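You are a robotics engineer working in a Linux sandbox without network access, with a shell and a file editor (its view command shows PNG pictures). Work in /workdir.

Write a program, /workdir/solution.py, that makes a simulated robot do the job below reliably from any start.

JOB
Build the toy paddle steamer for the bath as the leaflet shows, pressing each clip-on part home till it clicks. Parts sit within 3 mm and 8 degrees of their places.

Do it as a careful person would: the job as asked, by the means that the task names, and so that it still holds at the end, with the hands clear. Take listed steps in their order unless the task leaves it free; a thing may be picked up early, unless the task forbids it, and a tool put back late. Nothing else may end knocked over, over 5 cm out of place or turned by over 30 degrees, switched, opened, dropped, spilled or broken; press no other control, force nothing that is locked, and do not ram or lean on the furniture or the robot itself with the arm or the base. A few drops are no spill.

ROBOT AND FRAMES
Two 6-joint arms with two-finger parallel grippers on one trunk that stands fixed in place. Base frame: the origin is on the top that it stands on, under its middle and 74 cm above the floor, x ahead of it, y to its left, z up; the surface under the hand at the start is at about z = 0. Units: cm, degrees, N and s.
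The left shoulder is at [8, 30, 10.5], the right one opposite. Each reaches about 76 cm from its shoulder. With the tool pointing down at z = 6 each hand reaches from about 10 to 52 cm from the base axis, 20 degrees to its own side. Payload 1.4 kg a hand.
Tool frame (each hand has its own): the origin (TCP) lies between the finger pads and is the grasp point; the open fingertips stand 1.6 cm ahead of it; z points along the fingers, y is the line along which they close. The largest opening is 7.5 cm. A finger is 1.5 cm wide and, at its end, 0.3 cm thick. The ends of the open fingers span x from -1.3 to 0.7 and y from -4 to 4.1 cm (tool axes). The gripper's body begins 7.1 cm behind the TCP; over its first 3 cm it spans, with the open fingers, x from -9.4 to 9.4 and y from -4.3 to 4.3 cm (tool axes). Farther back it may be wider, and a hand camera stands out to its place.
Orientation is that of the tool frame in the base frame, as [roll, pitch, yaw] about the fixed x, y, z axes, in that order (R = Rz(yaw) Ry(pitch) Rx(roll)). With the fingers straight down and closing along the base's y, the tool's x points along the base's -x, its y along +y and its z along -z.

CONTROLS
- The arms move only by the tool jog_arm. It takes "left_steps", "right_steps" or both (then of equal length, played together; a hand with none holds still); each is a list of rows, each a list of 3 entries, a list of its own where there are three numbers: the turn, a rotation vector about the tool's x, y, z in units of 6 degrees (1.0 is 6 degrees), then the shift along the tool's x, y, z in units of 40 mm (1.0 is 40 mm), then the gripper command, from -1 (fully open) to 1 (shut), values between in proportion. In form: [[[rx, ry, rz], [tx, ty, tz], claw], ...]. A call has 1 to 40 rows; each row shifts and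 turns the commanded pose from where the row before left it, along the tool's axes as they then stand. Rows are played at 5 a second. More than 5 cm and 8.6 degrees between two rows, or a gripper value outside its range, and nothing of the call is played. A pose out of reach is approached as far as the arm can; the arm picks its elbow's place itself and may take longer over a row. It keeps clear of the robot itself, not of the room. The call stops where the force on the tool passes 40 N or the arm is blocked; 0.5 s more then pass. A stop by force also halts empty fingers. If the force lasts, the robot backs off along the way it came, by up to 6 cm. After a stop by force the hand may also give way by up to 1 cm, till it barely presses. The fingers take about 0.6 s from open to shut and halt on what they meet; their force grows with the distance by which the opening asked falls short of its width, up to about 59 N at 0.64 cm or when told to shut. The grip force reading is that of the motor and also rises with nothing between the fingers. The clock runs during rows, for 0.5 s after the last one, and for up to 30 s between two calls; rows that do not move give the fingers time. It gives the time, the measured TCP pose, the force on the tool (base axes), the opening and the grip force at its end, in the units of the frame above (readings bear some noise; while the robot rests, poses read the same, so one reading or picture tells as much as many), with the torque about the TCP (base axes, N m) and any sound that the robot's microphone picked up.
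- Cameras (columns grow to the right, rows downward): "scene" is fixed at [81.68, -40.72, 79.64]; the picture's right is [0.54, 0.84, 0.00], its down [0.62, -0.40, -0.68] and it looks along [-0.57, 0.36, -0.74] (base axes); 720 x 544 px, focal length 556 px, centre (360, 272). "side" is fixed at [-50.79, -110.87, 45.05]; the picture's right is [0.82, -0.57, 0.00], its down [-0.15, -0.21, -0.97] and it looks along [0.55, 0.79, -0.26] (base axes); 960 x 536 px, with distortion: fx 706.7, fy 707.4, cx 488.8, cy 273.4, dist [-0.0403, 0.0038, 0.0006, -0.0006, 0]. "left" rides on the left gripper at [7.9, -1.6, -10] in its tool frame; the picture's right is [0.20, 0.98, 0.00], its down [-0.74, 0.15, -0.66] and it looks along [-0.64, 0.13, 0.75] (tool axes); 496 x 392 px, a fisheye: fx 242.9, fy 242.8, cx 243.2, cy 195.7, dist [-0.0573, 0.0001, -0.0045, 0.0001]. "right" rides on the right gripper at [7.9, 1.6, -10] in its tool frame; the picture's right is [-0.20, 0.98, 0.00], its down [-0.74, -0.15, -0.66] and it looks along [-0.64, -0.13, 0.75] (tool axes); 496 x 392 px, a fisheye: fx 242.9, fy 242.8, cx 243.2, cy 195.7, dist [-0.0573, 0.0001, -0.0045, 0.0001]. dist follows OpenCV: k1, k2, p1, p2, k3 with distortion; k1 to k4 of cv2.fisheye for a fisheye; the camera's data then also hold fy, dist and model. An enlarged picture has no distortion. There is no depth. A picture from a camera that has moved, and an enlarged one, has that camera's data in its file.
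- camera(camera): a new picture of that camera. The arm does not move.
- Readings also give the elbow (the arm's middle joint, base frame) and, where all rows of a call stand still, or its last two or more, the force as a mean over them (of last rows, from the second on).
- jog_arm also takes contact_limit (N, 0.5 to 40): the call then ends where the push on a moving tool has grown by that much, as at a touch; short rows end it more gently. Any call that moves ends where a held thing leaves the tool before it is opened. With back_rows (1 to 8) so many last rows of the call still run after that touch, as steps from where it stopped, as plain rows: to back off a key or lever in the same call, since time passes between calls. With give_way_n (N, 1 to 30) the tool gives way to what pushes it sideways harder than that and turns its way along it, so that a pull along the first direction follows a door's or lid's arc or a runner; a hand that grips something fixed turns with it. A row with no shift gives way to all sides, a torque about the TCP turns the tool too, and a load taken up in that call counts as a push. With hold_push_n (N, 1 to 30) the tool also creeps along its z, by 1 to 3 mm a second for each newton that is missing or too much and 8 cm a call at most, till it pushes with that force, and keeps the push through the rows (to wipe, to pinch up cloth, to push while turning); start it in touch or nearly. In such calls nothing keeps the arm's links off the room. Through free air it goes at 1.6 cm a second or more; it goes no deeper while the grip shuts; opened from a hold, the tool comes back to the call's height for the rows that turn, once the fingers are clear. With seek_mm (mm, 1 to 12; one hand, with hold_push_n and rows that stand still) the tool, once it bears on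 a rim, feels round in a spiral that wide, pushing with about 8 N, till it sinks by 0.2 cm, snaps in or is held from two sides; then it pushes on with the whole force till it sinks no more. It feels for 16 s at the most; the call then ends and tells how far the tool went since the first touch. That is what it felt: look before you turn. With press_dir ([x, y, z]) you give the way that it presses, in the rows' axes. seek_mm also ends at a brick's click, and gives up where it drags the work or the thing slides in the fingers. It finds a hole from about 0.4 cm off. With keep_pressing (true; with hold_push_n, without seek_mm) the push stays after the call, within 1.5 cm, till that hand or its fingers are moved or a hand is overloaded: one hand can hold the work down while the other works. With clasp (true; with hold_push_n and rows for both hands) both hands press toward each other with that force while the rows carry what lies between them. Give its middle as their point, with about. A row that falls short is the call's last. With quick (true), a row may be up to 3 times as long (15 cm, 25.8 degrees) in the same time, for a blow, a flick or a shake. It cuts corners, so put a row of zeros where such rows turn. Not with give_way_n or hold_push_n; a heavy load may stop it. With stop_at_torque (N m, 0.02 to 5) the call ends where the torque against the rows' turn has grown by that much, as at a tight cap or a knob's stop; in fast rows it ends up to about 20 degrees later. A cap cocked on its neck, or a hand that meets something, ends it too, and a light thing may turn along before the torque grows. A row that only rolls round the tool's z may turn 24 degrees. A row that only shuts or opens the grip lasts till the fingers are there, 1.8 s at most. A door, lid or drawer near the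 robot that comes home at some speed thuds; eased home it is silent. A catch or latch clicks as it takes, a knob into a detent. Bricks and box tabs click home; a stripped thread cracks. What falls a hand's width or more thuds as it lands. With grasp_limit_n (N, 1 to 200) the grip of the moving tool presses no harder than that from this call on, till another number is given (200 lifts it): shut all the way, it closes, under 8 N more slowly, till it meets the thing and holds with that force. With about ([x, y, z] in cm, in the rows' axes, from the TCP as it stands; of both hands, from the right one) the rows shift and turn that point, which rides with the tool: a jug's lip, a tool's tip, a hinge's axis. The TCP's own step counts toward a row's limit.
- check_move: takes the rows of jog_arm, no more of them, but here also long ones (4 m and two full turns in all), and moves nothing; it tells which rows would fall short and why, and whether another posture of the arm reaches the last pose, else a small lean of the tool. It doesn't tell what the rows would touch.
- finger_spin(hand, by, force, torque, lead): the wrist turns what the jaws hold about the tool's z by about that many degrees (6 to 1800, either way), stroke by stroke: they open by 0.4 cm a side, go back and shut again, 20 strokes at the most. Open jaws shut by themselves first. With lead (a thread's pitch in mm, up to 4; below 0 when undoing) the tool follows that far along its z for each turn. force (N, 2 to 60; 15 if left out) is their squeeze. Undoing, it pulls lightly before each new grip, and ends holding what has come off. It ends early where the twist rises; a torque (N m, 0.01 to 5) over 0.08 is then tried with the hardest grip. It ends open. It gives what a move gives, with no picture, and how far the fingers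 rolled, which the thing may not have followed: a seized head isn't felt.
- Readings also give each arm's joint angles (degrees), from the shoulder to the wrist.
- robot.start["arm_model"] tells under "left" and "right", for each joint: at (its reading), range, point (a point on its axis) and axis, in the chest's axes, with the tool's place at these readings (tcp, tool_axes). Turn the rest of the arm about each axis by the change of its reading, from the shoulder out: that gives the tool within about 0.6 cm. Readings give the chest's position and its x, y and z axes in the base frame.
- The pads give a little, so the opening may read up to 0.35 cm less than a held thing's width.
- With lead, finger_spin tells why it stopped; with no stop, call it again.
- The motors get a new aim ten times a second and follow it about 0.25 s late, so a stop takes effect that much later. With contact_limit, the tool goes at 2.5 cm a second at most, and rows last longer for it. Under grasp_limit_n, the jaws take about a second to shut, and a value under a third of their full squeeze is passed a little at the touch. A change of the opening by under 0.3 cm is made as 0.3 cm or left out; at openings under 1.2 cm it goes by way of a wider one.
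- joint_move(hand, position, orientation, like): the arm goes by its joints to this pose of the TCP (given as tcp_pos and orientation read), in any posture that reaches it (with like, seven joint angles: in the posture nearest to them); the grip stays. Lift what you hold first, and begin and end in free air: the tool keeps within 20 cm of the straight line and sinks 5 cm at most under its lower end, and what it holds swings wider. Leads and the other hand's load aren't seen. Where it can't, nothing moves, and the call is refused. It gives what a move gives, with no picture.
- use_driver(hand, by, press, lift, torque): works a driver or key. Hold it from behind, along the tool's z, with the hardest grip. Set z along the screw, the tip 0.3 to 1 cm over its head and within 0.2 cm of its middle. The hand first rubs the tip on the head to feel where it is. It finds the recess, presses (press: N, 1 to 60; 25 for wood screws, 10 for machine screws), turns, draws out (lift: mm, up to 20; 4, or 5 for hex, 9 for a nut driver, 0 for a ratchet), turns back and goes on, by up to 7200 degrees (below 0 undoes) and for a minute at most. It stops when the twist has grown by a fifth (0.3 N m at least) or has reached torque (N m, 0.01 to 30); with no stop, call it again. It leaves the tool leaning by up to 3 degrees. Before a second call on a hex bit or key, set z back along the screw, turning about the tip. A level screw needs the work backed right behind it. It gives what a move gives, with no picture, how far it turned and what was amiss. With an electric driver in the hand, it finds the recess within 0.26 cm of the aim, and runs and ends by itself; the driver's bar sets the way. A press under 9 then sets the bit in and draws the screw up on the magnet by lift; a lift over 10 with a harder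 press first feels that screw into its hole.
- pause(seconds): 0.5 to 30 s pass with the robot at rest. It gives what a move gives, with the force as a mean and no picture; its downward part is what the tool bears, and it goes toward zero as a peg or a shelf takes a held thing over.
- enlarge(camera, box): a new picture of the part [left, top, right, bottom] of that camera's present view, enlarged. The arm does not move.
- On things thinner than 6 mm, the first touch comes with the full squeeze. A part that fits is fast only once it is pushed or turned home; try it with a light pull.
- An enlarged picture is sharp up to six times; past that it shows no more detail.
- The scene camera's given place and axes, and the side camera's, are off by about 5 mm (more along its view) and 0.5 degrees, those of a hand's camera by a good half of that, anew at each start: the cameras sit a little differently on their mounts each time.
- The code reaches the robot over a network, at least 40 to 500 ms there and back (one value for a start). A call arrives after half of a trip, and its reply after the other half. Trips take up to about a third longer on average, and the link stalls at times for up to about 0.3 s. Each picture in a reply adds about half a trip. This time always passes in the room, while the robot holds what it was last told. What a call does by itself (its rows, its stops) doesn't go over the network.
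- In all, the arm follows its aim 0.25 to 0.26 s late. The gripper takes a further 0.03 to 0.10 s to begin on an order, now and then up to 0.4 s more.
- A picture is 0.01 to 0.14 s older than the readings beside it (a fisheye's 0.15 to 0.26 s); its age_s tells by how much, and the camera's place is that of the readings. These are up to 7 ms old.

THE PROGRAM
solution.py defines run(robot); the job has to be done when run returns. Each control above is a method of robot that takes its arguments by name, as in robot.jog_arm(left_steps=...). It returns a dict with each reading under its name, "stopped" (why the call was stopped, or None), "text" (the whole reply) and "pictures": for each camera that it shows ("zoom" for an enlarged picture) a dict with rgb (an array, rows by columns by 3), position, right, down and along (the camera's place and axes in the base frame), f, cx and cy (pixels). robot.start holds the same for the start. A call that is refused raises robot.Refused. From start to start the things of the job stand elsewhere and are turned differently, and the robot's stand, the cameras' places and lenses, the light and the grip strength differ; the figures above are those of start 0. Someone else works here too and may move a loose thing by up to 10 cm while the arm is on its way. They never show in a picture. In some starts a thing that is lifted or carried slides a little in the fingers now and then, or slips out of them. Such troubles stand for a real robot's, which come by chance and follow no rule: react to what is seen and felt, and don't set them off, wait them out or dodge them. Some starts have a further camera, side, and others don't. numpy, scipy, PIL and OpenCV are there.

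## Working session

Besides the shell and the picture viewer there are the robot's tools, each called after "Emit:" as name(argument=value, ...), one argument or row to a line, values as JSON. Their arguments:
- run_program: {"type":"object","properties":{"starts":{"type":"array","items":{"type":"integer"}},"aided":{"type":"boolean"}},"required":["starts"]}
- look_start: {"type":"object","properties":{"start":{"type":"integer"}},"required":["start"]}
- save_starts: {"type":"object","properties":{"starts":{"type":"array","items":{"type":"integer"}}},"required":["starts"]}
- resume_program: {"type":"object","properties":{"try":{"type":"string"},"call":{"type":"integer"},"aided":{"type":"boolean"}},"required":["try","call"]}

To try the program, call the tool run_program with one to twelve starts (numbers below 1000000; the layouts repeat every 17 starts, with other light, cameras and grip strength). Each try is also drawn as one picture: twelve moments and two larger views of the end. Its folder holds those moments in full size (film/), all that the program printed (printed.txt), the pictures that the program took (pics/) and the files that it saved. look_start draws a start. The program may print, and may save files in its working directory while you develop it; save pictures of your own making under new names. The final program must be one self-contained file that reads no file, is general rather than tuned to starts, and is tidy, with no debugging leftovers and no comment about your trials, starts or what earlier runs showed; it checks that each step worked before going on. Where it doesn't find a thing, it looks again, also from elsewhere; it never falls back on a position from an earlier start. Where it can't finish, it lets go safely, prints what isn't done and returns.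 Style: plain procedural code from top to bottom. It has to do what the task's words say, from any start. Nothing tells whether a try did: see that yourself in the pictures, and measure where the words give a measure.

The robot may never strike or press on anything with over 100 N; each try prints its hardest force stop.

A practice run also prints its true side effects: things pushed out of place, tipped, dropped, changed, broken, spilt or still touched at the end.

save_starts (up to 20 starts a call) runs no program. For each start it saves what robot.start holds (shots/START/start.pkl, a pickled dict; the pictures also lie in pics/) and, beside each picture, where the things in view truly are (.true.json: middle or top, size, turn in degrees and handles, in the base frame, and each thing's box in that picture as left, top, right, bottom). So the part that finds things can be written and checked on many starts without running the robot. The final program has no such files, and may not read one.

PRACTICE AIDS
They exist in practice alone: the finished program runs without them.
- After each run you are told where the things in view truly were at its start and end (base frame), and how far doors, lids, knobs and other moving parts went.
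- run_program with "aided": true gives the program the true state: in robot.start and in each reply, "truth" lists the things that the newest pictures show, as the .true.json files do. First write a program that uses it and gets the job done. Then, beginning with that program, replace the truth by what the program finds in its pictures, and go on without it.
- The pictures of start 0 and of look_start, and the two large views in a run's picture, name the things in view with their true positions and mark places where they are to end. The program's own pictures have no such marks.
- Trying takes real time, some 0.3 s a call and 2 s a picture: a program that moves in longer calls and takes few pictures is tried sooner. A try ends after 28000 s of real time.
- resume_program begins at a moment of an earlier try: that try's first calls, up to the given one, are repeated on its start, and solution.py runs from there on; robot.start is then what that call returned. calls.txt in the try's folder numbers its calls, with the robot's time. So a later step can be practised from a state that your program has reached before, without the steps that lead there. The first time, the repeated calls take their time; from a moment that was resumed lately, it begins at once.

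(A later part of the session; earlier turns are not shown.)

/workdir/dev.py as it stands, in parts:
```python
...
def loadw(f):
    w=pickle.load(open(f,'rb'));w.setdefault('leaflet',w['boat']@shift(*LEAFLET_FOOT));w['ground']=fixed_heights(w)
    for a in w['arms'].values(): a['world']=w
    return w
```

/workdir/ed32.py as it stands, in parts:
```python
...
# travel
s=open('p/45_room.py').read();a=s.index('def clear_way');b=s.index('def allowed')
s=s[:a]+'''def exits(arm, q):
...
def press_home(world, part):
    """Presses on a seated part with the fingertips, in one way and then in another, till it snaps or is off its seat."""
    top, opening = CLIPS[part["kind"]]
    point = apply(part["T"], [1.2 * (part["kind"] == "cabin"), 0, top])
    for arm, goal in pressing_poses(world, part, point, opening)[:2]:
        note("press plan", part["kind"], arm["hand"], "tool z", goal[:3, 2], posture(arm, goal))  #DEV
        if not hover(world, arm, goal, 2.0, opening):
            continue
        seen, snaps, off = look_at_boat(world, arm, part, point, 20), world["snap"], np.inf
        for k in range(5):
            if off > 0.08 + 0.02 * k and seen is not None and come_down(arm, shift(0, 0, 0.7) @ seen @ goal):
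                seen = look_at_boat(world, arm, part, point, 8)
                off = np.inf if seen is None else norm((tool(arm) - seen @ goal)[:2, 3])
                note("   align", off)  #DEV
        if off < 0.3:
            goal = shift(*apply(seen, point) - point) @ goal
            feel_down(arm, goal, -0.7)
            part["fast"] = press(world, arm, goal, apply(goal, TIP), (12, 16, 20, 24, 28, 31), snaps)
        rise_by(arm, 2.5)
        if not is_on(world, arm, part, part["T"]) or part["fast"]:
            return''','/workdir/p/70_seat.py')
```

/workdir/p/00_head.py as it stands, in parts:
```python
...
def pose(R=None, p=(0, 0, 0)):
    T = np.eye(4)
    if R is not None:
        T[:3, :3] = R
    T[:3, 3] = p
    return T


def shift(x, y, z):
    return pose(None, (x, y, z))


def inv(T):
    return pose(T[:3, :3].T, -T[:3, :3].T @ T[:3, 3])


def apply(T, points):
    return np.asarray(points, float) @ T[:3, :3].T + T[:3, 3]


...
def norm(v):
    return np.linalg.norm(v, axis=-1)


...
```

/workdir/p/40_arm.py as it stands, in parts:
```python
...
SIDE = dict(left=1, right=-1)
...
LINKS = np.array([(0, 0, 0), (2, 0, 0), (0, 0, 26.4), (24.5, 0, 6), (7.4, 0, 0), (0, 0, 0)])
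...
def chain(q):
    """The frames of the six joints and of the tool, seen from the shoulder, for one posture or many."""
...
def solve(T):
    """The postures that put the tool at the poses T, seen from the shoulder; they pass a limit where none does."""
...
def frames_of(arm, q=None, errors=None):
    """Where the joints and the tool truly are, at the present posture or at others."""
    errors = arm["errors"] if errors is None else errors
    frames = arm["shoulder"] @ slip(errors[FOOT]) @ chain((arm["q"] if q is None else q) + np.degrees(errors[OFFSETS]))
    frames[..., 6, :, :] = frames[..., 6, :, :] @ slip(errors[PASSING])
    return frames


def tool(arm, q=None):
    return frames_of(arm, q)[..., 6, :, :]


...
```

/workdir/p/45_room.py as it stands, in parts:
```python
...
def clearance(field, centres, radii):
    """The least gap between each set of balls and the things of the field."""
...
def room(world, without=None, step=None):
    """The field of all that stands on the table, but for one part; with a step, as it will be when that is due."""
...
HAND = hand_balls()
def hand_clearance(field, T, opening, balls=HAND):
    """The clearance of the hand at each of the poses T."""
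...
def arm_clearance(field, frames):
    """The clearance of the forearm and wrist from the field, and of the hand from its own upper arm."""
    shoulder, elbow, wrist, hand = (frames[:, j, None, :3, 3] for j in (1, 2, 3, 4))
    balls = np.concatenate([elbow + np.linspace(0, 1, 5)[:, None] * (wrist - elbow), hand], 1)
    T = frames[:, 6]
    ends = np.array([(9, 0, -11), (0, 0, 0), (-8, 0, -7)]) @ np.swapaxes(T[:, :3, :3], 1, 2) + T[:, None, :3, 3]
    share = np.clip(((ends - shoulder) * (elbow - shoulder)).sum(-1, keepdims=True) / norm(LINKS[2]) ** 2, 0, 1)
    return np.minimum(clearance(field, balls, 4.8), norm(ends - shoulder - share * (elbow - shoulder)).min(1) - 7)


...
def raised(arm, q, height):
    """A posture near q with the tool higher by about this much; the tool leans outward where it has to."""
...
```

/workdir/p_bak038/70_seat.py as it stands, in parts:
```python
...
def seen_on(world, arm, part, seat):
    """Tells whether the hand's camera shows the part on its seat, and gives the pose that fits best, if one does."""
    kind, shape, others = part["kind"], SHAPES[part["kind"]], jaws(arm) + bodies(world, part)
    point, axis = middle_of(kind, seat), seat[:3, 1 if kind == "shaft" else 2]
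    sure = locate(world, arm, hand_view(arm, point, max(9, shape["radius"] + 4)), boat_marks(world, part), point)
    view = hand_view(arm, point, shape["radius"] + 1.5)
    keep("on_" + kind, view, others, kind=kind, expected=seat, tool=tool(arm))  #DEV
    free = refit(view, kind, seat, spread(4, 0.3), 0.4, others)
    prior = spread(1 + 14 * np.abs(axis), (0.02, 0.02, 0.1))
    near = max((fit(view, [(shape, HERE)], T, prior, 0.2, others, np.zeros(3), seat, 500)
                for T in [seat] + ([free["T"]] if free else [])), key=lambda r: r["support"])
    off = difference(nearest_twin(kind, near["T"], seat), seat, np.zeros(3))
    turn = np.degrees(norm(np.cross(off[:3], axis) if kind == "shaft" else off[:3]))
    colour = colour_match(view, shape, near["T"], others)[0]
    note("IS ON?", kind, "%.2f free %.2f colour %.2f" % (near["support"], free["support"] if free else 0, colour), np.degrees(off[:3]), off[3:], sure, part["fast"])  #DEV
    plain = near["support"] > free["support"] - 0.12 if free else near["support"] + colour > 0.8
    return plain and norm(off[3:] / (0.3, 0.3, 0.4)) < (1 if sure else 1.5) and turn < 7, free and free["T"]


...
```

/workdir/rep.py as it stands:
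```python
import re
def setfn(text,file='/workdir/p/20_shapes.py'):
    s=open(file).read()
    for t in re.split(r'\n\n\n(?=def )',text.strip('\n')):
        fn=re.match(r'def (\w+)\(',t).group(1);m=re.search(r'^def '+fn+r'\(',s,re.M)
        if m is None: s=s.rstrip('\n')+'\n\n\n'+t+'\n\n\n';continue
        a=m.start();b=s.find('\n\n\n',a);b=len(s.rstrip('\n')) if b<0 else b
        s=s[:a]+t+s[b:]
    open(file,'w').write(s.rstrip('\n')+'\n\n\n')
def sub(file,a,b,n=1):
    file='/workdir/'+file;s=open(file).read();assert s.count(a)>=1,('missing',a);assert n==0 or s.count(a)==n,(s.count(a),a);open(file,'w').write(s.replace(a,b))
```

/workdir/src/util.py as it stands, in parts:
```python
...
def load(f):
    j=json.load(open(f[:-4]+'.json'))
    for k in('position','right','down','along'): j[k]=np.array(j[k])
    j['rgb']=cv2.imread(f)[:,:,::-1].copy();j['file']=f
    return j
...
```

```bash
cd /workdir && sed -n 545,556p runs/038_start562/calls.txt | cut -c1-400; cat p/40_arm.py; grep -n "" runs/035_start514/log.txt | awk -F'[ :]+' '$2>1100 && $2<1128' | grep -v "pic\|rested" | cut -c1-170 | head -20; grep -n "" runs/034_start123/log.txt | awk -F'[ :]+' '$2>1230 && $2<1250' | grep -v "pic\|rested" | cut -c1-170 | head -20
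```

```text
545 701.9 s enlarge
546 708.9 s jog_arm
547 711.1 s jog_arm
548 711.5 s enlarge
549 711.9 s enlarge
550 714.4 s jog_arm
551 717.0 s jog_arm
552 718.0 s jog_arm
553 718.8 s jog_arm
554 719.8 s jog_arm
555 720.2 s enlarge
556 721.6 s joint_move
# ---------------------------------------------------------------- the arms

# A posture holds the angles of the base, shoulder and elbow and of the wrist's pitch, sway and roll.
SIDE = dict(left=1, right=-1)
LOWEST = np.array([-140, -80, -62, -87, -87, -117])
HIGHEST = np.array([140, 115, 82, 87, 87, 117])
LINKS = np.array([(0, 0, 0), (2, 0, 0), (0, 0, 26.4), (24.5, 0, 6), (7.4, 0, 0), (0, 0, 0)])
AXES = (2, 1, 1, 1, 2, 0)
TOOL = pose(ry(90), (16.63, 0, -4.4))
WIDEST = 7.5

# The errors of an arm's readings: joint offsets, the shoulder's pose, a part that passes as the arm moves on,
# and the pose of the camera's mount about the fingertips. Turns are in radians.
OFFSETS, FOOT, PASSING, MOUNT = (slice(k, k + 6) for k in range(0, 24, 6))
DOUBT = np.r_[[0.04] * 6, [0.01] * 3, 2.5, 2.5, 0.2, [0.0035] * 3, [0.11] * 3, [0.006] * 3, [0.05] * 3]


def chain(q):
    """The frames of the six joints and of the tool, seen from the shoulder, for one posture or many."""
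    q, T, frames = np.radians(q), HERE, []
    for j, axis in enumerate(AXES):
        a, b = (axis + 1) % 3, (axis + 2) % 3
        M = np.zeros(q.shape[:-1] + (4, 4)) + pose(None, LINKS[j])
        M[..., a, a] = M[..., b, b] = np.cos(q[..., j])
        M[..., b, a] = np.sin(q[..., j])
        M[..., a, b] = -M[..., b, a]
        T = T @ M
        frames.append(T)
    return np.stack(frames + [T @ TOOL], -3)


def solve(T):
    """The postures that put the tool at the poses T, seen from the shoulder; they pass a limit where none does."""
    R = T[..., :3, :3] @ TOOL[:3, :3].T
    x, y, z = np.moveaxis(T[..., :3, 3] - R @ TOOL[:3, 3], -1, 0)
    base = np.arctan2(y, x)
    c, s = np.cos(base)[..., None], np.sin(base)[..., None]
    ahead, aside = c * R[..., 0, :] + s * R[..., 1, :], c * R[..., 1, :] - s * R[..., 0, :]
    pitch = np.arctan2(-R[..., 2, 0], ahead[..., 0])
    u, v = np.hypot(x, y) - LINKS[1, 0] - LINKS[4, 0] * np.cos(pitch), z + LINKS[4, 0] * np.sin(pitch)
    upper, lower, far = norm(LINKS[2]), norm(LINKS[3]), np.hypot(u, v)
    shoulder = np.arctan2(u, v) - np.arccos(np.clip((upper ** 2 + far ** 2 - lower ** 2) / (2 * upper * far), -1, 1))
    forearm = (np.arctan2(upper * np.cos(shoulder) - v, u - upper * np.sin(shoulder))
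               + np.arctan2(LINKS[3, 2], LINKS[3, 0]))
    return np.degrees(np.stack([base, shoulder, forearm - shoulder, pitch - forearm,
                                np.arcsin(np.clip(aside[..., 0], -1, 1)),
                                np.arctan2(-aside[..., 2], aside[..., 1])], -1))


def own_side(arm, q):
    """A posture of the left arm, mirrored if the arm is the right one."""
    return q * np.array([SIDE[arm["hand"]], 1, 1, 1, SIDE[arm["hand"]], SIDE[arm["hand"]]], float)


def leeway(arm, q):
    """How far the postures lie inside the joints' limits, read and true; a straight elbow costs the wrist some."""
    true = q + np.degrees(arm["errors"][OFFSETS])
    inside = np.minimum(np.minimum(q, true + 2) - LOWEST, HIGHEST - np.maximum(q, true - 2)).min(-1)
    return np.minimum(inside, HIGHEST[3] + 2.5 - true[..., 3] - 85 / np.maximum(q[..., 2] + 76, 1))


def slip(d):
    return pose(rot(d[:3]), d[3:])


def tool_reading(hand, reply):
    R = Rotation.from_euler("xyz", reply[hand + "_orientation"], degrees=True).as_matrix()
    return pose(R, reply[hand + "_tcp_pos"])


def make_arm(world, robot, hand):
    lens = robot.start["pictures"][hand]
    arm = dict(world=world, robot=robot, hand=hand, shoulder=shift(6, 30 * SIDE[hand], 10.5), errors=np.zeros(24),
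               doubt=np.diag(DOUBT ** 2), lens=lens, held=None, located=False, adrift=False, opening=WIDEST,
               camera=inv(tool_reading(hand, robot.start)) @ given_camera(lens))
    read(arm, robot.start)
    arm["aim"] = arm["q"]
    return arm


def read(arm, reply):
    """Takes in the readings of a reply."""
    hand = arm["hand"]
    q = solve(inv(arm["shoulder"]) @ tool_reading(hand, reply))
    keep = np.ones(24)
    keep[PASSING] = np.exp(-norm(q - arm.get("q", q)) / 10)
    arm["errors"] = arm["errors"] * keep
    arm["doubt"] = arm["doubt"] * np.outer(keep, keep) + np.diag((1 - keep ** 2) * DOUBT ** 2)
    arm.update(q=q, gap=reply[hand + "_finger_gap"], force=np.array(reply[hand + "_wrist_force"]), reply=reply,
               moved=True)
    arm["world"]["snap"] += "snap" in str(reply.get("heard"))


def frames_of(arm, q=None, errors=None):
    """Where the joints and the tool truly are, at the present posture or at others."""
    errors = arm["errors"] if errors is None else errors
    frames = arm["shoulder"] @ slip(errors[FOOT]) @ chain((arm["q"] if q is None else q) + np.degrees(errors[OFFSETS]))
    frames[..., 6, :, :] = frames[..., 6, :, :] @ slip(errors[PASSING])
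    return frames


def tool(arm, q=None):
    return frames_of(arm, q)[..., 6, :, :]


def mount(arm, errors=None):
    """The camera's pose in the tool's frame."""
    return slip((arm["errors"] if errors is None else errors)[MOUNT]) @ arm["camera"]


def posture(arm, T):
    """The joint readings at which the tool truly is at the poses T."""
    errors = arm["errors"]
    return (solve(inv(arm["shoulder"] @ slip(errors[FOOT])) @ T @ inv(slip(errors[PASSING])))
            - np.degrees(errors[OFFSETS]))


def jacobian(arm, point, q=None):
    """How a point that rides with the tool moves, in cm for each radian of each joint."""
    frames = frames_of(arm, q)[..., :6, :, :]
    axes = np.stack([frames[..., j, :3, axis] for j, axis in enumerate(AXES)], -2)
    return np.swapaxes(np.cross(axes, point[..., None, :] - frames[..., :3, 3]), -1, -2)


def between(a, b, cm, degrees):
    """Postures from just after a up to b, so close that the tool shifts and turns by no more than this."""
    T = chain(np.linspace(a, b, 9))[:, 6]
    turn = np.degrees(norm(rotvec(np.swapaxes(T[:-1, :3, :3], 1, 2) @ T[1:, :3, :3])))
    count = int(np.ceil(8.2 * max(norm(np.diff(T[:, :3, 3], axis=0)).max() / cm, turn.max() / degrees, 0.01)))
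    return np.linspace(a, b, count + 1)[1:]


def rows_for(path, opening):
    """The rows that lead the tool from the first posture through the others."""
    T = chain(np.array(path))[:, 6]
    return [[(np.degrees(rotvec(D[:3, :3])) / 6).tolist(), (D[:3, 3] / 4).tolist(), 1 - 2 * opening / WIDEST]
            for D in (inv(a) @ b for a, b in zip(T, T[1:]))]


def jog(arm, postures, opening=None, cm=4.0, degrees=8.0, rest=1, **options):
    """Leads the arm's command through the postures, then holds it for rest rows. Tells whether it got there."""
    arm["opening"] = arm["opening"] if opening is None else float(np.clip(opening, 0, WIDEST))
    path = [arm["aim"]]
    for q in postures:
        path.extend(between(path[-1], np.clip(q, LOWEST, HIGHEST), cm, degrees))
    rows = rows_for(path + [path[-1]] * rest, arm["opening"])
    for k in range(0, len(rows), 40):
        read(arm, arm["robot"].jog_arm(**{arm["hand"] + "_steps": rows[k:k + 40]}, **options))
        if arm["reply"]["stopped"] or "out of reach" in arm["reply"]["text"]:
            arm.update(aim=arm["q"], adrift=True)
            return False
    arm["aim"] = path[-1]
    return True


def steady(arm):
    """Sends the arm to the pose that it is meant to have, since a move that is cut short leaves its command unknown."""
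    q = np.clip(arm["aim"], LOWEST + 1, HIGHEST - 1)
    T = arm["shoulder"] @ chain(q)[6]
    turn = Rotation.from_matrix(T[:3, :3]).as_euler("xyz", degrees=True)
    try:
        read(arm, arm["robot"].joint_move(hand=arm["hand"], position=T[:3, 3].tolist(), orientation=turn.tolist(),
                                          like=list(arm["reply"][arm["hand"] + "_joint angles"])))
    except arm["robot"].Refused:
        return
    arm.update(aim=arm["q"] if arm["reply"]["stopped"] else q, adrift=bool(arm["reply"]["stopped"]))


1285:1100.6 #725 c89 locate right reach 0.40 support 0.73 n 363 [ 0.49 -0.35  0.24] [ 0.28  0.23 -0.  ] chi 17.4
1287:1100.6 #726 c89 refit guard support 0.85 n 429 [-0.16 -0.36 -0.03] [ 0.02 -0.04  0.07]
1289:1100.6 #726 c89 IS ON? guard 0.85 free 0.85 colour 0.75 [-0.08 -0.35 -0.02] [ 0.03 -0.03  0.06] True True
1290:1100.6 #726 c89 RESULT guard True fast True 5
1291:1100.6 #726 c89 saved w10.pkl call 726
1292:1100.6 #726 c89 STEP 10 guard rss ['207076', '190084']
1293:1100.6 #726 c91 plan guard take 1.97 (best 1.45) put 1.84 total 6.21 (seat best 1.17) h 1 g 1028 0.88 end 5 37 [29.1 -6.9  0.9] 1.00
1294:1100.6 #727 c91    allowed? every row is in reach
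1295:1100.6 #727 c91    hover 0.00 [1.16 1.43 1.6  1.6  1.6  1.6  1.6  1.6  1.6  1.6 ]
1296:1100.6 #727 c91 travel right [ 16.66  16.48  19.38  63.63 -32.14 -68.39] 15 short 0.40 
1297:1112.8 #731 c91 locate right reach 0.41 support 0.57 n 407 [-0.48  0.38 -0.15] [-0.21 -0.13 -0.02] chi 11.4
1299:1112.8 #732 c92 refit guard support 0.82 n 443 [-3.82  0.04  0.3 ] [ 0.07 -0.02  0.04]
1302:1112.8 #732 c92    off [0.46 0.02 1.77] gap 0.21 spare 1.9 True
1303:1112.8 #733 c92 ODD jog_arm 733 ['the right forearm leant on something, up to 16 N']
1304:1116.7 #734 c92 refit guard support 0.80 n 427 [-3.95  0.8   0.35] [-0.16  0.11 -0.21]
1307:1116.7 #734 c92    off [ 1.19 -0.09  0.34] gap 0.03 spare 2.2 True
1308:1116.7 #735 c92 ODD jog_arm 735 ['the right forearm leant on something, up to 18 N']
1309:1120.0 #736 c92 refit guard support 0.80 n 360 [-0.76  0.68 -0.  ] [-0.02  0.07 -0.05]
1312:1120.0 #736 c92    off [1.39 0.01 0.14] gap 0.10 spare 2.2 True
1313:1120.0 #737 c92 ODD jog_arm 737 ['the right forearm leant on something, up to 17 N']
1184:1232.1 #698 c133 locate right reach 0.40 support 0.74 n 358 [ 0.37 -0.25  0.37] [ 0.29  0.3  -0.02] chi 19.1
1186:1232.1 #699 c133 refit guard support 0.84 n 436 [-0.13 -0.58 -0.17] [ 0.01 -0.06  0.12]
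1188:1232.1 #699 c133 IS ON? guard 0.85 free 0.84 colour 0.75 [-0.04 -0.54 -0.15] [ 0.03 -0.05  0.1 ] True True
1189:1232.1 #699 c133 RESULT guard True fast True 5 0
1190:1232.1 #699 c133 saved w10.pkl call 699
1191:1232.1 #699 c133 STEP 10 guard rss ['204932', '193504']
1192:1232.1 #699 c134 plan guard take 1.96 (best 1.45) put 1.84 total 6.21 (seat best 1.18) h 1 g 1028 0.88 end 5 37 [29.1 -6.9  0.9] 1.00
1193:1232.1 #700 c134    allowed? every row is in reach
1194:1232.1 #700 c134    hover 0.50 [1.13 1.4  1.6  1.6  1.6  1.6  1.6  1.6  1.6  1.6 ]
1195:1232.1 #700 c134 travel right [ 16.68  16.4   18.46  64.81 -32.08 -68.3 ] 15 short 0.26 
1196:1244.6 #704 c135 locate right reach 0.42 support 0.56 n 396 [-0.53  0.24 -0.18] [-0.22 -0.15  0.01] chi 11.0
1198:1244.6 #705 c135 refit guard support 0.82 n 374 [-0.63  0.43  0.2 ] [0.07 0.01 0.04]
1201:1244.6 #705 c135    off [0.55 0.14 2.05] gap 0.12 spare 2.2 True
1202:1244.6 #706 c135 ODD jog_arm 706 ['the right forearm leant on something, up to 16 N']
1203:1248.9 #707 c135 refit guard support 0.82 n 368 [-0.69  0.82  0.36] [-0.18  0.14 -0.17]
1206:1248.9 #707 c135    off [ 1.04 -0.02  0.36] gap 0.02 spare 2.2 True
1207:1248.9 #708 c135 ODD jog_arm 708 ['the right forearm leant on something, up to 18 N']
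```

```bash
cd /workdir && cat dev.py | head -40; cat > t60.py <<'E'
from dev import *
for run,w,q in (('038_start562','w09',[18.28,13.41,25.87,55.14,44.81,85.33]),('035_start514','w10',[16.66,16.48,19.38,63.63,-32.14,-68.39]),('034_start123','w10',[16.68,16.4,18.46,64.81,-32.08,-68.3])):
    world=loadw(f'runs/{run}/{w}.pkl'); arm=world['arms']['right']; q=np.array(q)
    field=room(world)
    mast=[p for p in world['parts'] if p['kind']=='mast'][0]
    top=apply(mast['T'],[0,0,9.19])
    print(run,'top',top, 'tool',tool(arm,q)[:3,3])
    for h in (0,-1,-2,-3,-4):
        qq=raised(arm,q,h); F=frames_of(arm,qq)
        print(h,'clr %.2f'%arm_clearance(field,F[None])[0],'hand %.2f'%hand_clearance(field,F[None,6],np.array([3.]))[0],'f2',apply(inv(F[2]),top),'f3',apply(inv(F[3]),top),'f4',apply(inv(F[4]),top),'tool',apply(inv(F[6]),top))
E
python t60.py; grep -n "RUN_UP" p/60_grasp.py
```

```text
# dev loader: from dev import *
import sys,glob,pickle,json,time,re,os
sys.path.insert(0,'/workdir/src')
for _f in sorted(glob.glob('/workdir/p/[0-9]*.py')): exec(compile(open(_f).read(),_f,'exec'))
from util import load,mosaic,crop,sheet,ortho,proj,back
def note(*a):
    if DEV.get('verbose'): print(*a)
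DEV['show']=False
def draw(view,bodies,others=(),rgb=None,k=1,count=1500):
    im=np.clip(view['image']@np.linalg.inv(OPPONENT).T,0,255).astype(np.uint8) if rgb is None else rgb.copy()
    im=cv2.resize(im,None,fx=k,fy=k,interpolation=cv2.INTER_CUBIC)
    p=edge_points(view,bodies,others,count)
    if len(p['uv']):
        w,s=edge_peaks(view,p,3);g=(s*np.exp(-.5*(w/.8)**2)).sum(1)>.1
        for uv,ok in zip((p['uv']+.5)*k,g): cv2.rectangle(im,(int(uv[0]),int(uv[1])),(int(uv[0])+(k>1),int(uv[1])+(k>1)),(0,255,0) if ok else (255,0,255),-1)
    return im
def label(im,t):
    im=np.ascontiguousarray(im);cv2.putText(im,t,(3,14),0,.45,(0,0,0),3);cv2.putText(im,t,(3,14),0,.45,(255,255,0),1);return im
def logs(ss=(0,1,4,7,10,12)): return {s:pickle.load(open(f'/workdir/runs/007_start{s}/log.pkl','rb')) for s in ss}
def zooms(run):
    calls=[int(l.split()[0]) for l in open(run+'/calls.txt') if l.split()[-1]=='enlarge']
    fs=sorted(glob.glob(run+'/pics/*_zoom.png'),key=lambda f:int(os.path.basename(f).split('_')[0]))
    return dict(zip(calls,fs)) if len(calls)==len(fs) or len(fs)<len(calls) else {}
def loadw(f):
    w=pickle.load(open(f,'rb'));w.setdefault('leaflet',w['boat']@shift(*LEAFLET_FOOT));w['ground']=fixed_heights(w)
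    for a in w['arms'].values(): a['world']=w
    return w
038_start562 top [ 41.54 -16.8   14.45] tool [28.35 -6.14  9.04]
0 clr 1.60 hand 2.00 f2 [37.79  0.74  3.13] f3 [10.22  0.74  8.96] f4 [ 2.52 -1.47  8.96] tool [ -6.5    8.76 -14.06]
-1 clr 1.60 hand 1.41 f2 [37.23  0.73  4.41] f3 [9.23 0.73 8.91] f4 [ 1.81 -0.77  8.91] tool [ -5.8    8.75 -14.77]
-2 clr 1.60 hand 0.91 f2 [36.59  0.72  5.63] f3 [8.23 0.72 8.86] f4 [ 1.09 -0.08  8.86] tool [ -5.1    8.75 -15.48]
-3 clr 1.60 hand 0.54 f2 [35.87  0.71  6.8 ] f3 [7.23 0.71 8.81] f4 [0.38 0.62 8.81] tool [ -4.4    8.74 -16.19]
-4 clr 1.60 hand 0.50 f2 [35.08  0.7   7.91] f3 [6.24 0.7  8.76] f4 [-0.33  1.32  8.76] tool [ -3.7    8.74 -16.9 ]
035_start514 top [ 43.06 -17.25  14.45] tool [ 37.34 -34.48   7.66]
0 clr 1.60 hand 2.80 f2 [35.32  2.2  -0.37] f3 [10.24  2.2   7.27] f4 [1.23 3.37 7.27] tool [-10.28  -5.64 -15.44]
-1 clr 1.26 hand 2.25 f2 [34.93  2.19  0.83] f3 [9.26 2.19 7.06] f4 [0.41 2.84 7.06] tool [ -9.71  -5.65 -16.26]
-2 clr 0.79 hand 1.44 f2 [34.48  2.18  2.  ] f3 [8.28 2.18 6.86] f4 [-0.42  2.31  6.86] tool [ -9.14  -5.65 -17.08]
-3 clr 0.46 hand 0.76 f2 [33.95  2.17  3.11] f3 [7.3  2.17 6.66] f4 [-1.24  1.78  6.66] tool [ -8.56  -5.65 -17.9 ]
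-4 clr 0.31 hand 0.55 f2 [33.35  2.16  4.19] f3 [6.32 2.16 6.45] f4 [-2.07  1.25  6.45] tool [ -7.99  -5.66 -18.72]
034_start123 top [ 42.95 -16.89  14.45] tool [ 37.28 -34.14   8.16]
0 clr 1.60 hand 2.80 f2 [35.37  2.2  -0.99] f3 [10.66  2.2   7.31] f4 [1.59 3.6  7.31] tool [-10.59  -5.64 -15.01]
-1 clr 1.51 hand 2.72 f2 [35.03  2.19  0.23] f3 [9.68 2.19 7.1 ] f4 [0.77 3.07 7.1 ] tool [-10.01  -5.65 -15.83]
-2 clr 0.98 hand 1.84 f2 [34.61  2.18  1.41] f3 [8.7  2.18 6.9 ] f4 [-0.06  2.54  6.9 ] tool [ -9.44  -5.65 -16.65]
-3 clr 0.58 hand 1.13 f2 [34.12  2.17  2.55] f3 [7.72 2.17 6.69] f4 [-0.88  2.01  6.69] tool [ -8.87  -5.66 -17.47]
-4 clr 0.35 hand 0.44 f2 [33.55  2.16  3.64] f3 [6.74 2.16 6.48] f4 [-1.71  1.48  6.48] tool [ -8.3   -5.66 -18.29]
31:HOVER, RUN_UP = 0.35, 1.2
113:    lift, spare = (step["entry"] + HOVER + RUN_UP, ROOM_TO_LEAVE) if step else (2.0, ROOM_TO_TAKE)
```

```bash
cd /workdir && cat > t61.py <<'E'
from dev import *
import json
out=[]
for cam,box in (('scene',None),('side',None)):
    im=cv2.imread(f'start0/pics/000_{cam}.png'); c=json.load(open(f'start0/pics/000_{cam}.json'))
    R=np.array([c['right'],c['down'],c['along']]); P=np.array(c['position']); f=c.get('f',c.get('fx'))
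    k=3; im=cv2.resize(im,None,fx=k,fy=k,interpolation=cv2.INTER_CUBIC)
    def pr(X):
        x=R@(X-P); return (int(k*(c['cx']+f*x[0]/x[2])),int(k*(c['cy']+f*x[1]/x[2]))),k*f/x[2]
    for hand,pos,ori in (('right',[39.99,-29.67,13.05],[179.6,.5,179.6]),('left',[39.95,29.64,12.84],[-179.5,.4,-179.5])):
        T=pose(Rotation.from_euler('xyz',ori,degrees=True).as_matrix(),pos); S=shift(6,30*SIDE[hand],10.5)
        F=S@chain(solve(inv(S)@T))
        e,w,h=F[2,:3,3],F[3,:3,3],F[4,:3,3]
        for X in list(e+np.linspace(0,1,5)[:,None]*(w-e))+[h]:
            uv,s=pr(X); cv2.circle(im,uv,int(4.8*s),(0,255,0),1)
        X=apply(F[4],[0,0,6.5]); uv,s=pr(X); cv2.circle(im,uv,int(4*s),(0,0,255),2)
        for b in HAND[-20:]:
            uv,s=pr(apply(F[6],b[:3])); cv2.circle(im,uv,int(b[3]*s),(255,255,0),1)
        uv,s=pr(apply(F[3],[0,0,0])); r=int(24*s)
        a=np.pad(im,((r,r),(r,r),(0,0)))[uv[1]:uv[1]+2*r,uv[0]:uv[0]+2*r]
        out.append(cv2.resize(a,(700,700)))
cv2.imwrite('v/s.jpg',np.vstack([np.hstack(out[:2]),np.hstack(out[2:])]))
E
python t61.py
```

```text
(no output)
```

View /workdir/v/s.jpg

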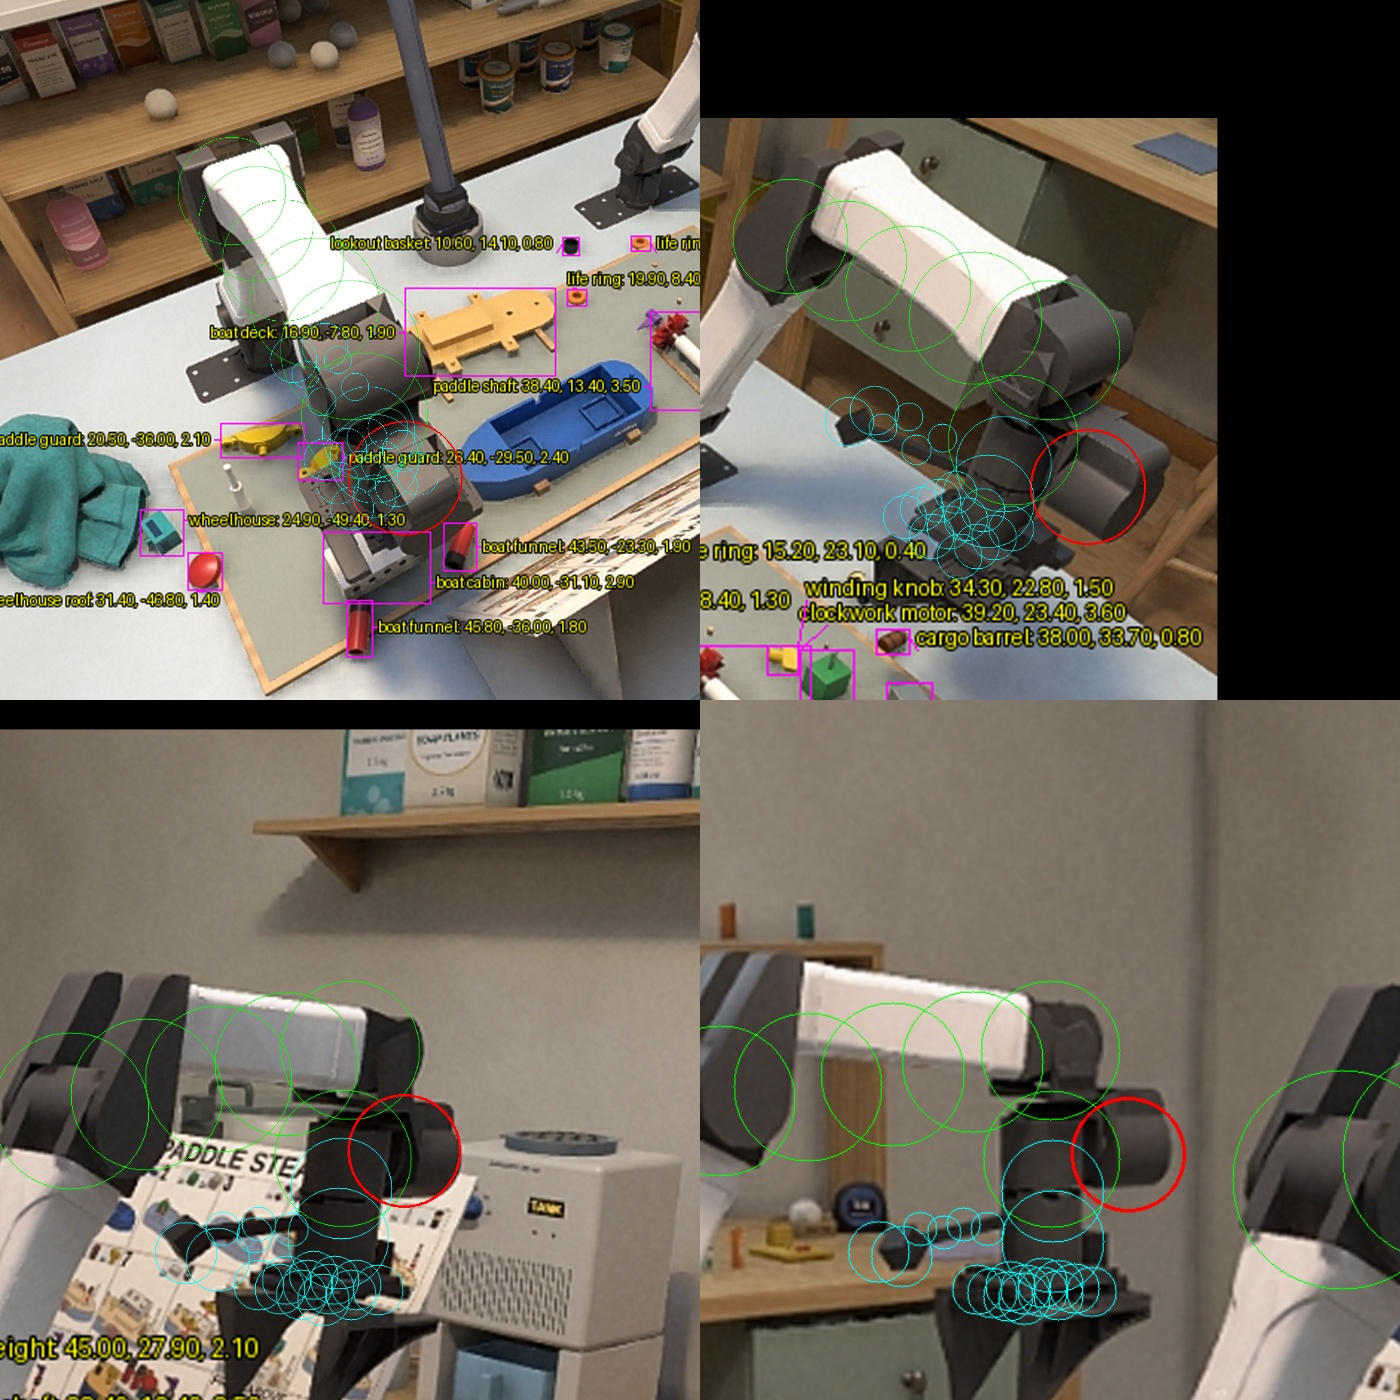

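```bash
cd /workdir && python - <<'E'
from rep import *
sub('p/45_room.py','''    """The clearance of the forearm and wrist from the field, and of the hand from its own upper arm."""
    shoulder, elbow, wrist, hand = (frames[:, j, None, :3, 3] for j in (1, 2, 3, 4))
    balls = np.concatenate([elbow + np.linspace(0, 1, 5)[:, None] * (wrist - elbow), hand], 1)
    T = frames[:, 6]
    ends = np.array([(9, 0, -11), (0, 0, 0), (-8, 0, -7)]) @ np.swapaxes(T[:, :3, :3], 1, 2) + T[:, None, :3, 3]
    share = np.clip(((ends - shoulder) * (elbow - shoulder)).sum(-1, keepdims=True) / norm(LINKS[2]) ** 2, 0, 1)
    return np.minimum(clearance(field, balls, 4.8), norm(ends - shoulder - share * (elbow - shoulder)).min(1) - 7)
''','''    """The clearance of the forearm, the wrist and its motor from the field, and of the hand from its own upper arm."""
    def placed(points, j):
        return np.array(points) @ np.swapaxes(frames[:, j, :3, :3], 1, 2) + frames[:, j, None, :3, 3]

    shoulder, elbow = frames[:, 1, None, :3, 3], frames[:, 2, None, :3, 3]
    balls = np.hstack([placed(np.linspace(0, LINKS[3], 5), 2), placed([LINKS[4], (7, 0, 5.3), (7, 0, 8.3)], 3)])
    ends = placed([(9, 0, -11), (0, 0, 0), (-8, 0, -7)], 6)
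    share = np.clip(((ends - shoulder) * (elbow - shoulder)).sum(-1, keepdims=True) / norm(LINKS[2]) ** 2, 0, 1)
    return np.minimum(clearance(field, balls, np.r_[[4.8] * 6, 3.7, 3.7]),
                      norm(ends - shoulder - share * (elbow - shoulder)).min(1) - 7)
''')
sub('p/70_seat.py','''if free else near["support"] + colour > 0.8''','''if free else near["support"] > 0.4 and colour > 0.5''')
E
python t60.py | cut -c1-60; cat t19.py; sed -n 25,140p p/60_grasp.py
```

```text
038_start562 top [ 41.54 -16.8   14.45] tool [28.35 -6.14  9
0 clr -0.40 hand 2.00 f2 [37.79  0.74  3.13] f3 [10.22  0.74
-1 clr -1.39 hand 1.41 f2 [37.23  0.73  4.41] f3 [9.23 0.73 
-2 clr -2.34 hand 0.91 f2 [36.59  0.72  5.63] f3 [8.23 0.72 
-3 clr -3.13 hand 0.54 f2 [35.87  0.71  6.8 ] f3 [7.23 0.71 
-4 clr -3.20 hand 0.50 f2 [35.08  0.7   7.91] f3 [6.24 0.7  
035_start514 top [ 43.06 -17.25  14.45] tool [ 37.34 -34.48 
0 clr 0.06 hand 2.80 f2 [35.32  2.2  -0.37] f3 [10.24  2.2  
-1 clr -0.67 hand 2.25 f2 [34.93  2.19  0.83] f3 [9.26 2.19 
-2 clr -1.57 hand 1.44 f2 [34.48  2.18  2.  ] f3 [8.28 2.18 
-3 clr -1.80 hand 0.76 f2 [33.95  2.17  3.11] f3 [7.3  2.17 
-4 clr -1.80 hand 0.55 f2 [33.35  2.16  4.19] f3 [6.32 2.16 
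034_start123 top [ 42.95 -16.89  14.45] tool [ 37.28 -34.14 
0 clr 0.40 hand 2.80 f2 [35.37  2.2  -0.99] f3 [10.66  2.2  
-1 clr -0.38 hand 2.72 f2 [35.03  2.19  0.23] f3 [9.68 2.19 
-2 clr -1.01 hand 1.84 f2 [34.61  2.18  1.41] f3 [8.7  2.18 
-3 clr -1.55 hand 1.13 f2 [34.12  2.17  2.55] f3 [7.72 2.17 
-4 clr -1.80 hand 0.44 f2 [33.55  2.16  3.64] f3 [6.74 2.16 
# offline run of the planner: t19.py [layouts] [-k kinds]
from cmp import *
import dev
a=sys.argv[1:];kinds=None
if '-k' in a: kinds=a[a.index('-k')+1].split(',');a=a[:a.index('-k')]
def fixed(s):
    w=W(s);tr=truth(s);P=[];B=[]
    for a_ in w['arms'].values(): a_['world']=w
    for p in w['parts']: p['failed']=0;p['moves']=0
    bad={(2,'ballast'):(36.2,13.4,2.1),(7,'roof'):(49.8,-42.3,1.3),(13,'roof'):(38.2,-55.7,1.7),(15,'roof'):(52,-36.3,1.7)}
    for p in w['parts'][1:]:
        if (s,p['kind']) in bad: p['T']=shift(*(np.array(bad[s,p['kind']])-SHAPES[p['kind']]['middle']))
        c=middle_of(p['kind'],p['T']);ts=[t for t in tr if NAMES.get(t['name'])==p['kind']]
        t=min(ts,key=lambda t:norm(c-t['centre'])) if ts else None
        if t and norm(c-t['centre'])<5: P.append(p);B.append(t['centre'])
    hx=37.45 if s==0 else 42.45;hy=w['boat'][1,3];hy=np.round((hy+7.5)/5)*5-7.53
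    M=w['boat']@inv(pose(rz(-90),(hx,hy,.9)))
    for p,b in zip(P,B): p['T']=shift(*(apply(M,b)-middle_of(p['kind'],p['T'])))@p['T']
    return w
def lean(T): return np.degrees(np.arccos(min(-T[2,2],1)))
txt=['']
def carry(w,m):
    p=m['part'];p['moves']+=1
    txt[0]+='%s%s%.0f(%d>%d)'%('' if p['kind']==txt[1] else '['+p['kind']+']',m['arm']['hand'][0],m['price'],lean(m['start']@m['grasp']),lean(m['end']@m['grasp']))
    p['T']=m['end'];p['seated']=m['last']
dev.carry=carry

dev.inspect=lambda *a: txt.__setitem__(0,txt[0]+'?')
dev.right_side_up=lambda *a: None
dev.drag=lambda *a: txt.__setitem__(0,txt[0]+"D")
if __name__=='__main__':
 for s in [int(x) for x in a] or range(17):
    w=fixed(s);out=[];t0=time.process_time();w['ground']=fixed_heights(w)
    for p in w['parts']: p.update(fast=True,searches=0,last=None)
    for step in LEAFLET:
        txt[:]=['',step['kind']];part=None
        if not kinds and step['kind'] in ('motor','cabin','guard'): save_from_the_boat(w,step)
        if not kinds or step['kind'] in kinds:
            part=do_step(w,step)
            if not part: txt[0]+='NONE'
        part=part or [p for p in w['parts'] if p['kind']==step['kind'] and not p['seated']][0]
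        if 'NONE' in txt[0]: txt[0]+=str(np.round(middle_of(part['kind'],part['T']),0))
        part['T'],part['seated']=seat_of(w,step),True
        if txt[0].count('(')>1 or 'NONE' in txt[0] or '?' in txt[0] or kinds and txt[0]: out.append(step['kind'][:4]+':'+txt[0])
                 basket=((0, 0, 0.75), 1.5))

# Points of the finger's pad in the tool's x and z, and how far each lies from the pad's edge.
PADS = ((0, 0.65, 0.62), (0, 1.0, 0.33), (0.28, 1.0, 0.33), (-0.55, 1.0, 0.33), (0.42, 1.14, 0.19), (-0.05, 1.14, 0.19),
        (-0.62, 1.14, 0.19))
ROOM_TO_TAKE, ROOM_TO_LEAVE = 1.0, 0.6
HOVER, RUN_UP = 0.35, 1.2


@cache
def grasps(kind):
    """The tool's poses in the part's frame, the width that each holds, and a price for being less sure.

    The price also tells how narrowly the closing fingers pass the wider bits of the part.
    """
    bites, found = [(point, rz(turn), width, 0) for point, turn, width in BITES[kind]], []
    if kind in END_BITES:
        bites.append((END_BITES[kind][0], rx(90), END_BITES[kind][1], 1))
    for point, across, width, endwise in bites:
        beside = np.abs((skin(kind) - point) @ across[:, 1]) - width / 2
        wider = skin(kind)[(beside > 0.15) & (beside < 0.6)][:1500]
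        for half in (rz(0),) if kind in ROUND and not endwise else (rz(0), rz(180)):
            for a in range(0, 15 if endwise and kind in ROUND else 360, 5):
                R = across @ half @ ry(a) if endwise else half @ across @ ry(a)
                for x, z, inset in PADS:
                    G = pose(R, point - R @ (x, 0, z))
                    u, _, w = (apply(inv(G), wider) - FINGER[0, 0] * UP).T
                    edges = w, u - FINGER[0, 2] + 0.05 * w, 0.78 * (FINGER[0, 1] - u) + 0.62 * w
                    past = np.max(edges, 0).min(initial=9)
                    if past > 0.05:
                        found.append((G, width, 0.22 / inset + 0.15 / width + 0.08 / past + 0.6 * endwise))
    return tuple(np.array(column) for column in zip(*found))


@cache
def twins(kind):
    """The moves of a part in its own frame that make no difference to it."""
    turns = SYMMETRIES[kind]
    if kind in ROUND:
        turns = [R @ rz(a) for R in turns for a in range(0, 360, 15)]
    middle = SHAPES[kind]["middle"] * (0, 0, 1)
    return np.array([pose(R, middle - R @ middle) for R in turns])


def levelled(kind, T):
    """T, with a part that spins freely spun so that a line to close along is level."""
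    if kind == "shaft":
        return T @ pose(ry(np.degrees(np.arctan2(T[2, 0], T[2, 2]))))
    if kind in ROUND:
        return T @ pose(rz(np.degrees(np.arctan2(T[2, 1], T[2, 0]))))
    return T


def crowding(world, tools):
    """How much nearer to the robot's shoulders or trunk the hand is at each pose than it safely may be."""
    shoulders = np.array([frames_of(arm)[0, :3, 3] for arm in world["arms"].values()])
    posts, palm = np.vstack([shoulders, shoulders.mean(0) - (6, 0, 0)]) - 3.5 * UP, tools[:, :3] @ (-3, 0, -8, 1)
    return np.maximum((16.5, 16.5, 13.5) - norm(palm[:, None] - posts), 0).max(1)


def hand_prices(arm, field, tools, openings, lift):
    """The price of having the hand at each pose and of lifting it from there; infinite where it can't be done."""
    q, prices = posture(arm, tools), np.full(len(tools), np.inf)
    k = np.flatnonzero(leeway(arm, q) > 1)
    free = np.minimum(leeway(arm, q[k]), leeway(arm, posture(arm, shift(0, 0, lift) @ tools[k])))
    fits = (free > 1) & (hand_clearance(field, tools[k], openings[k], HAND[:16]) > 0.04)
    k, free = k[fits], free[fits]
    gap = np.minimum(hand_clearance(field, tools[k], openings[k]), arm_clearance(field, frames_of(arm, q[k])))
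    k, free, gap = k[gap > 0.04], free[gap > 0.04], gap[gap > 0.04]
    far = np.maximum(norm(tools[k, :2, 3] - arm["shoulder"][:2, 3]) - 40, 0)
    prices[k] = (0.06 / gap + 2.5 / (free + 2) + 0.004 * far ** 2 + 0.4 * (1 + tools[k, 2, 2])
                 + 0.15 * crowding(arm["world"], tools[k]) ** 2)
    return prices


def seating_prices(arm, tools, point):
    """What is added where a part is to be seated at the point: for a low view, and for a push that bends the wrist."""
    sight = unit(point - (tools @ mount(arm))[:, :3, 3])
    lever = jacobian(arm, np.tile(point, (len(tools), 1)), posture(arm, tools))[:, 2, 3:]
    return 2.5 * (1 + sight[:, 2]) ** 2 + (lever ** 2).sum(1) / 200


def grip_prices(world, field, kind, poses, step=None):
    """For poses of a part that differ only in place and heading: the price of each grasp with each hand.

    With a step, the poses are on its seat. Gives the prices and the twins that they hold for, by pose, hand and grasp.
    """
    G, width, price = grasps(kind)
    lift, spare = (step["entry"] + HOVER + RUN_UP, ROOM_TO_LEAVE) if step else (2.0, ROOM_TO_TAKE)
    T = (poses[0] @ twins(kind))[:, None] @ G
    twin, g = np.nonzero((T[..., 2, 2] < -0.2) & (np.abs(T[..., 2, 1]) < 0.6))
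    T = T[twin, g]
    floor = -99 if step or len(poses) == 1 else apply(poses[0], SHAPES[kind]["V"])[:, 2].min()
    own = hand_clearance(own_field(kind, poses[0], floor), T, width[g] + ROOM_TO_TAKE)
    twin, g, T, own = (a[own > 0.03] for a in (twin, g, T, own))
    base = price[g] * (1.5 if step else 1) + (T[:, 2, 1] / 0.45) ** 2 + 0.02 / own
    prices, best = np.full((len(poses), 2, len(G)), np.inf, np.float32), np.zeros((len(poses), 2, len(G)), np.int8)
    for s, P in enumerate(poses):
        tools = P @ inv(poses[0]) @ T
        for h, arm in enumerate(world["arms"].values()):
            total = base + hand_prices(arm, field, tools, width[g] + spare, lift)
            order = np.flatnonzero(total < np.inf)
            if step:
                total[order] += seating_prices(arm, tools[order], P[:3, 3])
            order = order[np.argsort(-total[order])]
            prices[s, h, g[order]], best[s, h, g[order]] = total[order], twin[order]
    return prices, best


# The directions in a part's frame that point up when it lies on its side.
LYING = dict(knob=[(0, 1, -0.225)], flag=[(0.204, 1, 0), (0.204, -1, 0)], lantern=[(1, 0, 0.065)],
             wheelhouse=[(0, 1, 0), (1, 0, 0)], cabin=[(0, 1, 0), (0, -1, 0)], guard=[(0, 1, 0)], motor=[(0, 1, 0)],
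             shaft=[], deck=[], ring=[])


def rest_at(kind, R):
```

```bash
cd /workdir && grep -n "def W" -A6 cmp.py; sed -i "s/w=fixed(s);out=\[\];t0=time.process_time();w\['ground'\]=fixed_heights(w)/w=fixed(s);out=[];t0=time.process_time();w.setdefault('leaflet',w['boat']@shift(*LEAFLET_FOOT));w['ground']=fixed_heights(w)/" t19.py; (OMP_NUM_THREADS=1 python t19.py 0 1 2 3 4 5 6 7 > v/p1.txt 2>&1 &  OMP_NUM_THREADS=1 python t19.py 8 9 10 11 12 13 14 15 16 > v/p2.txt 2>&1; wait); cat v/p1.txt v/p2.txt | cut -c1-420
```

```text
19:def W(s):
20-    return pickle.load(open(sorted(glob.glob(f'/workdir/runs/0[12][901]_start{s}/world.pkl'))[-1],'rb'))
Still running in the background as job /tmp/bash_jobs.1000/1bf6801d6aff (pid 18119).
```

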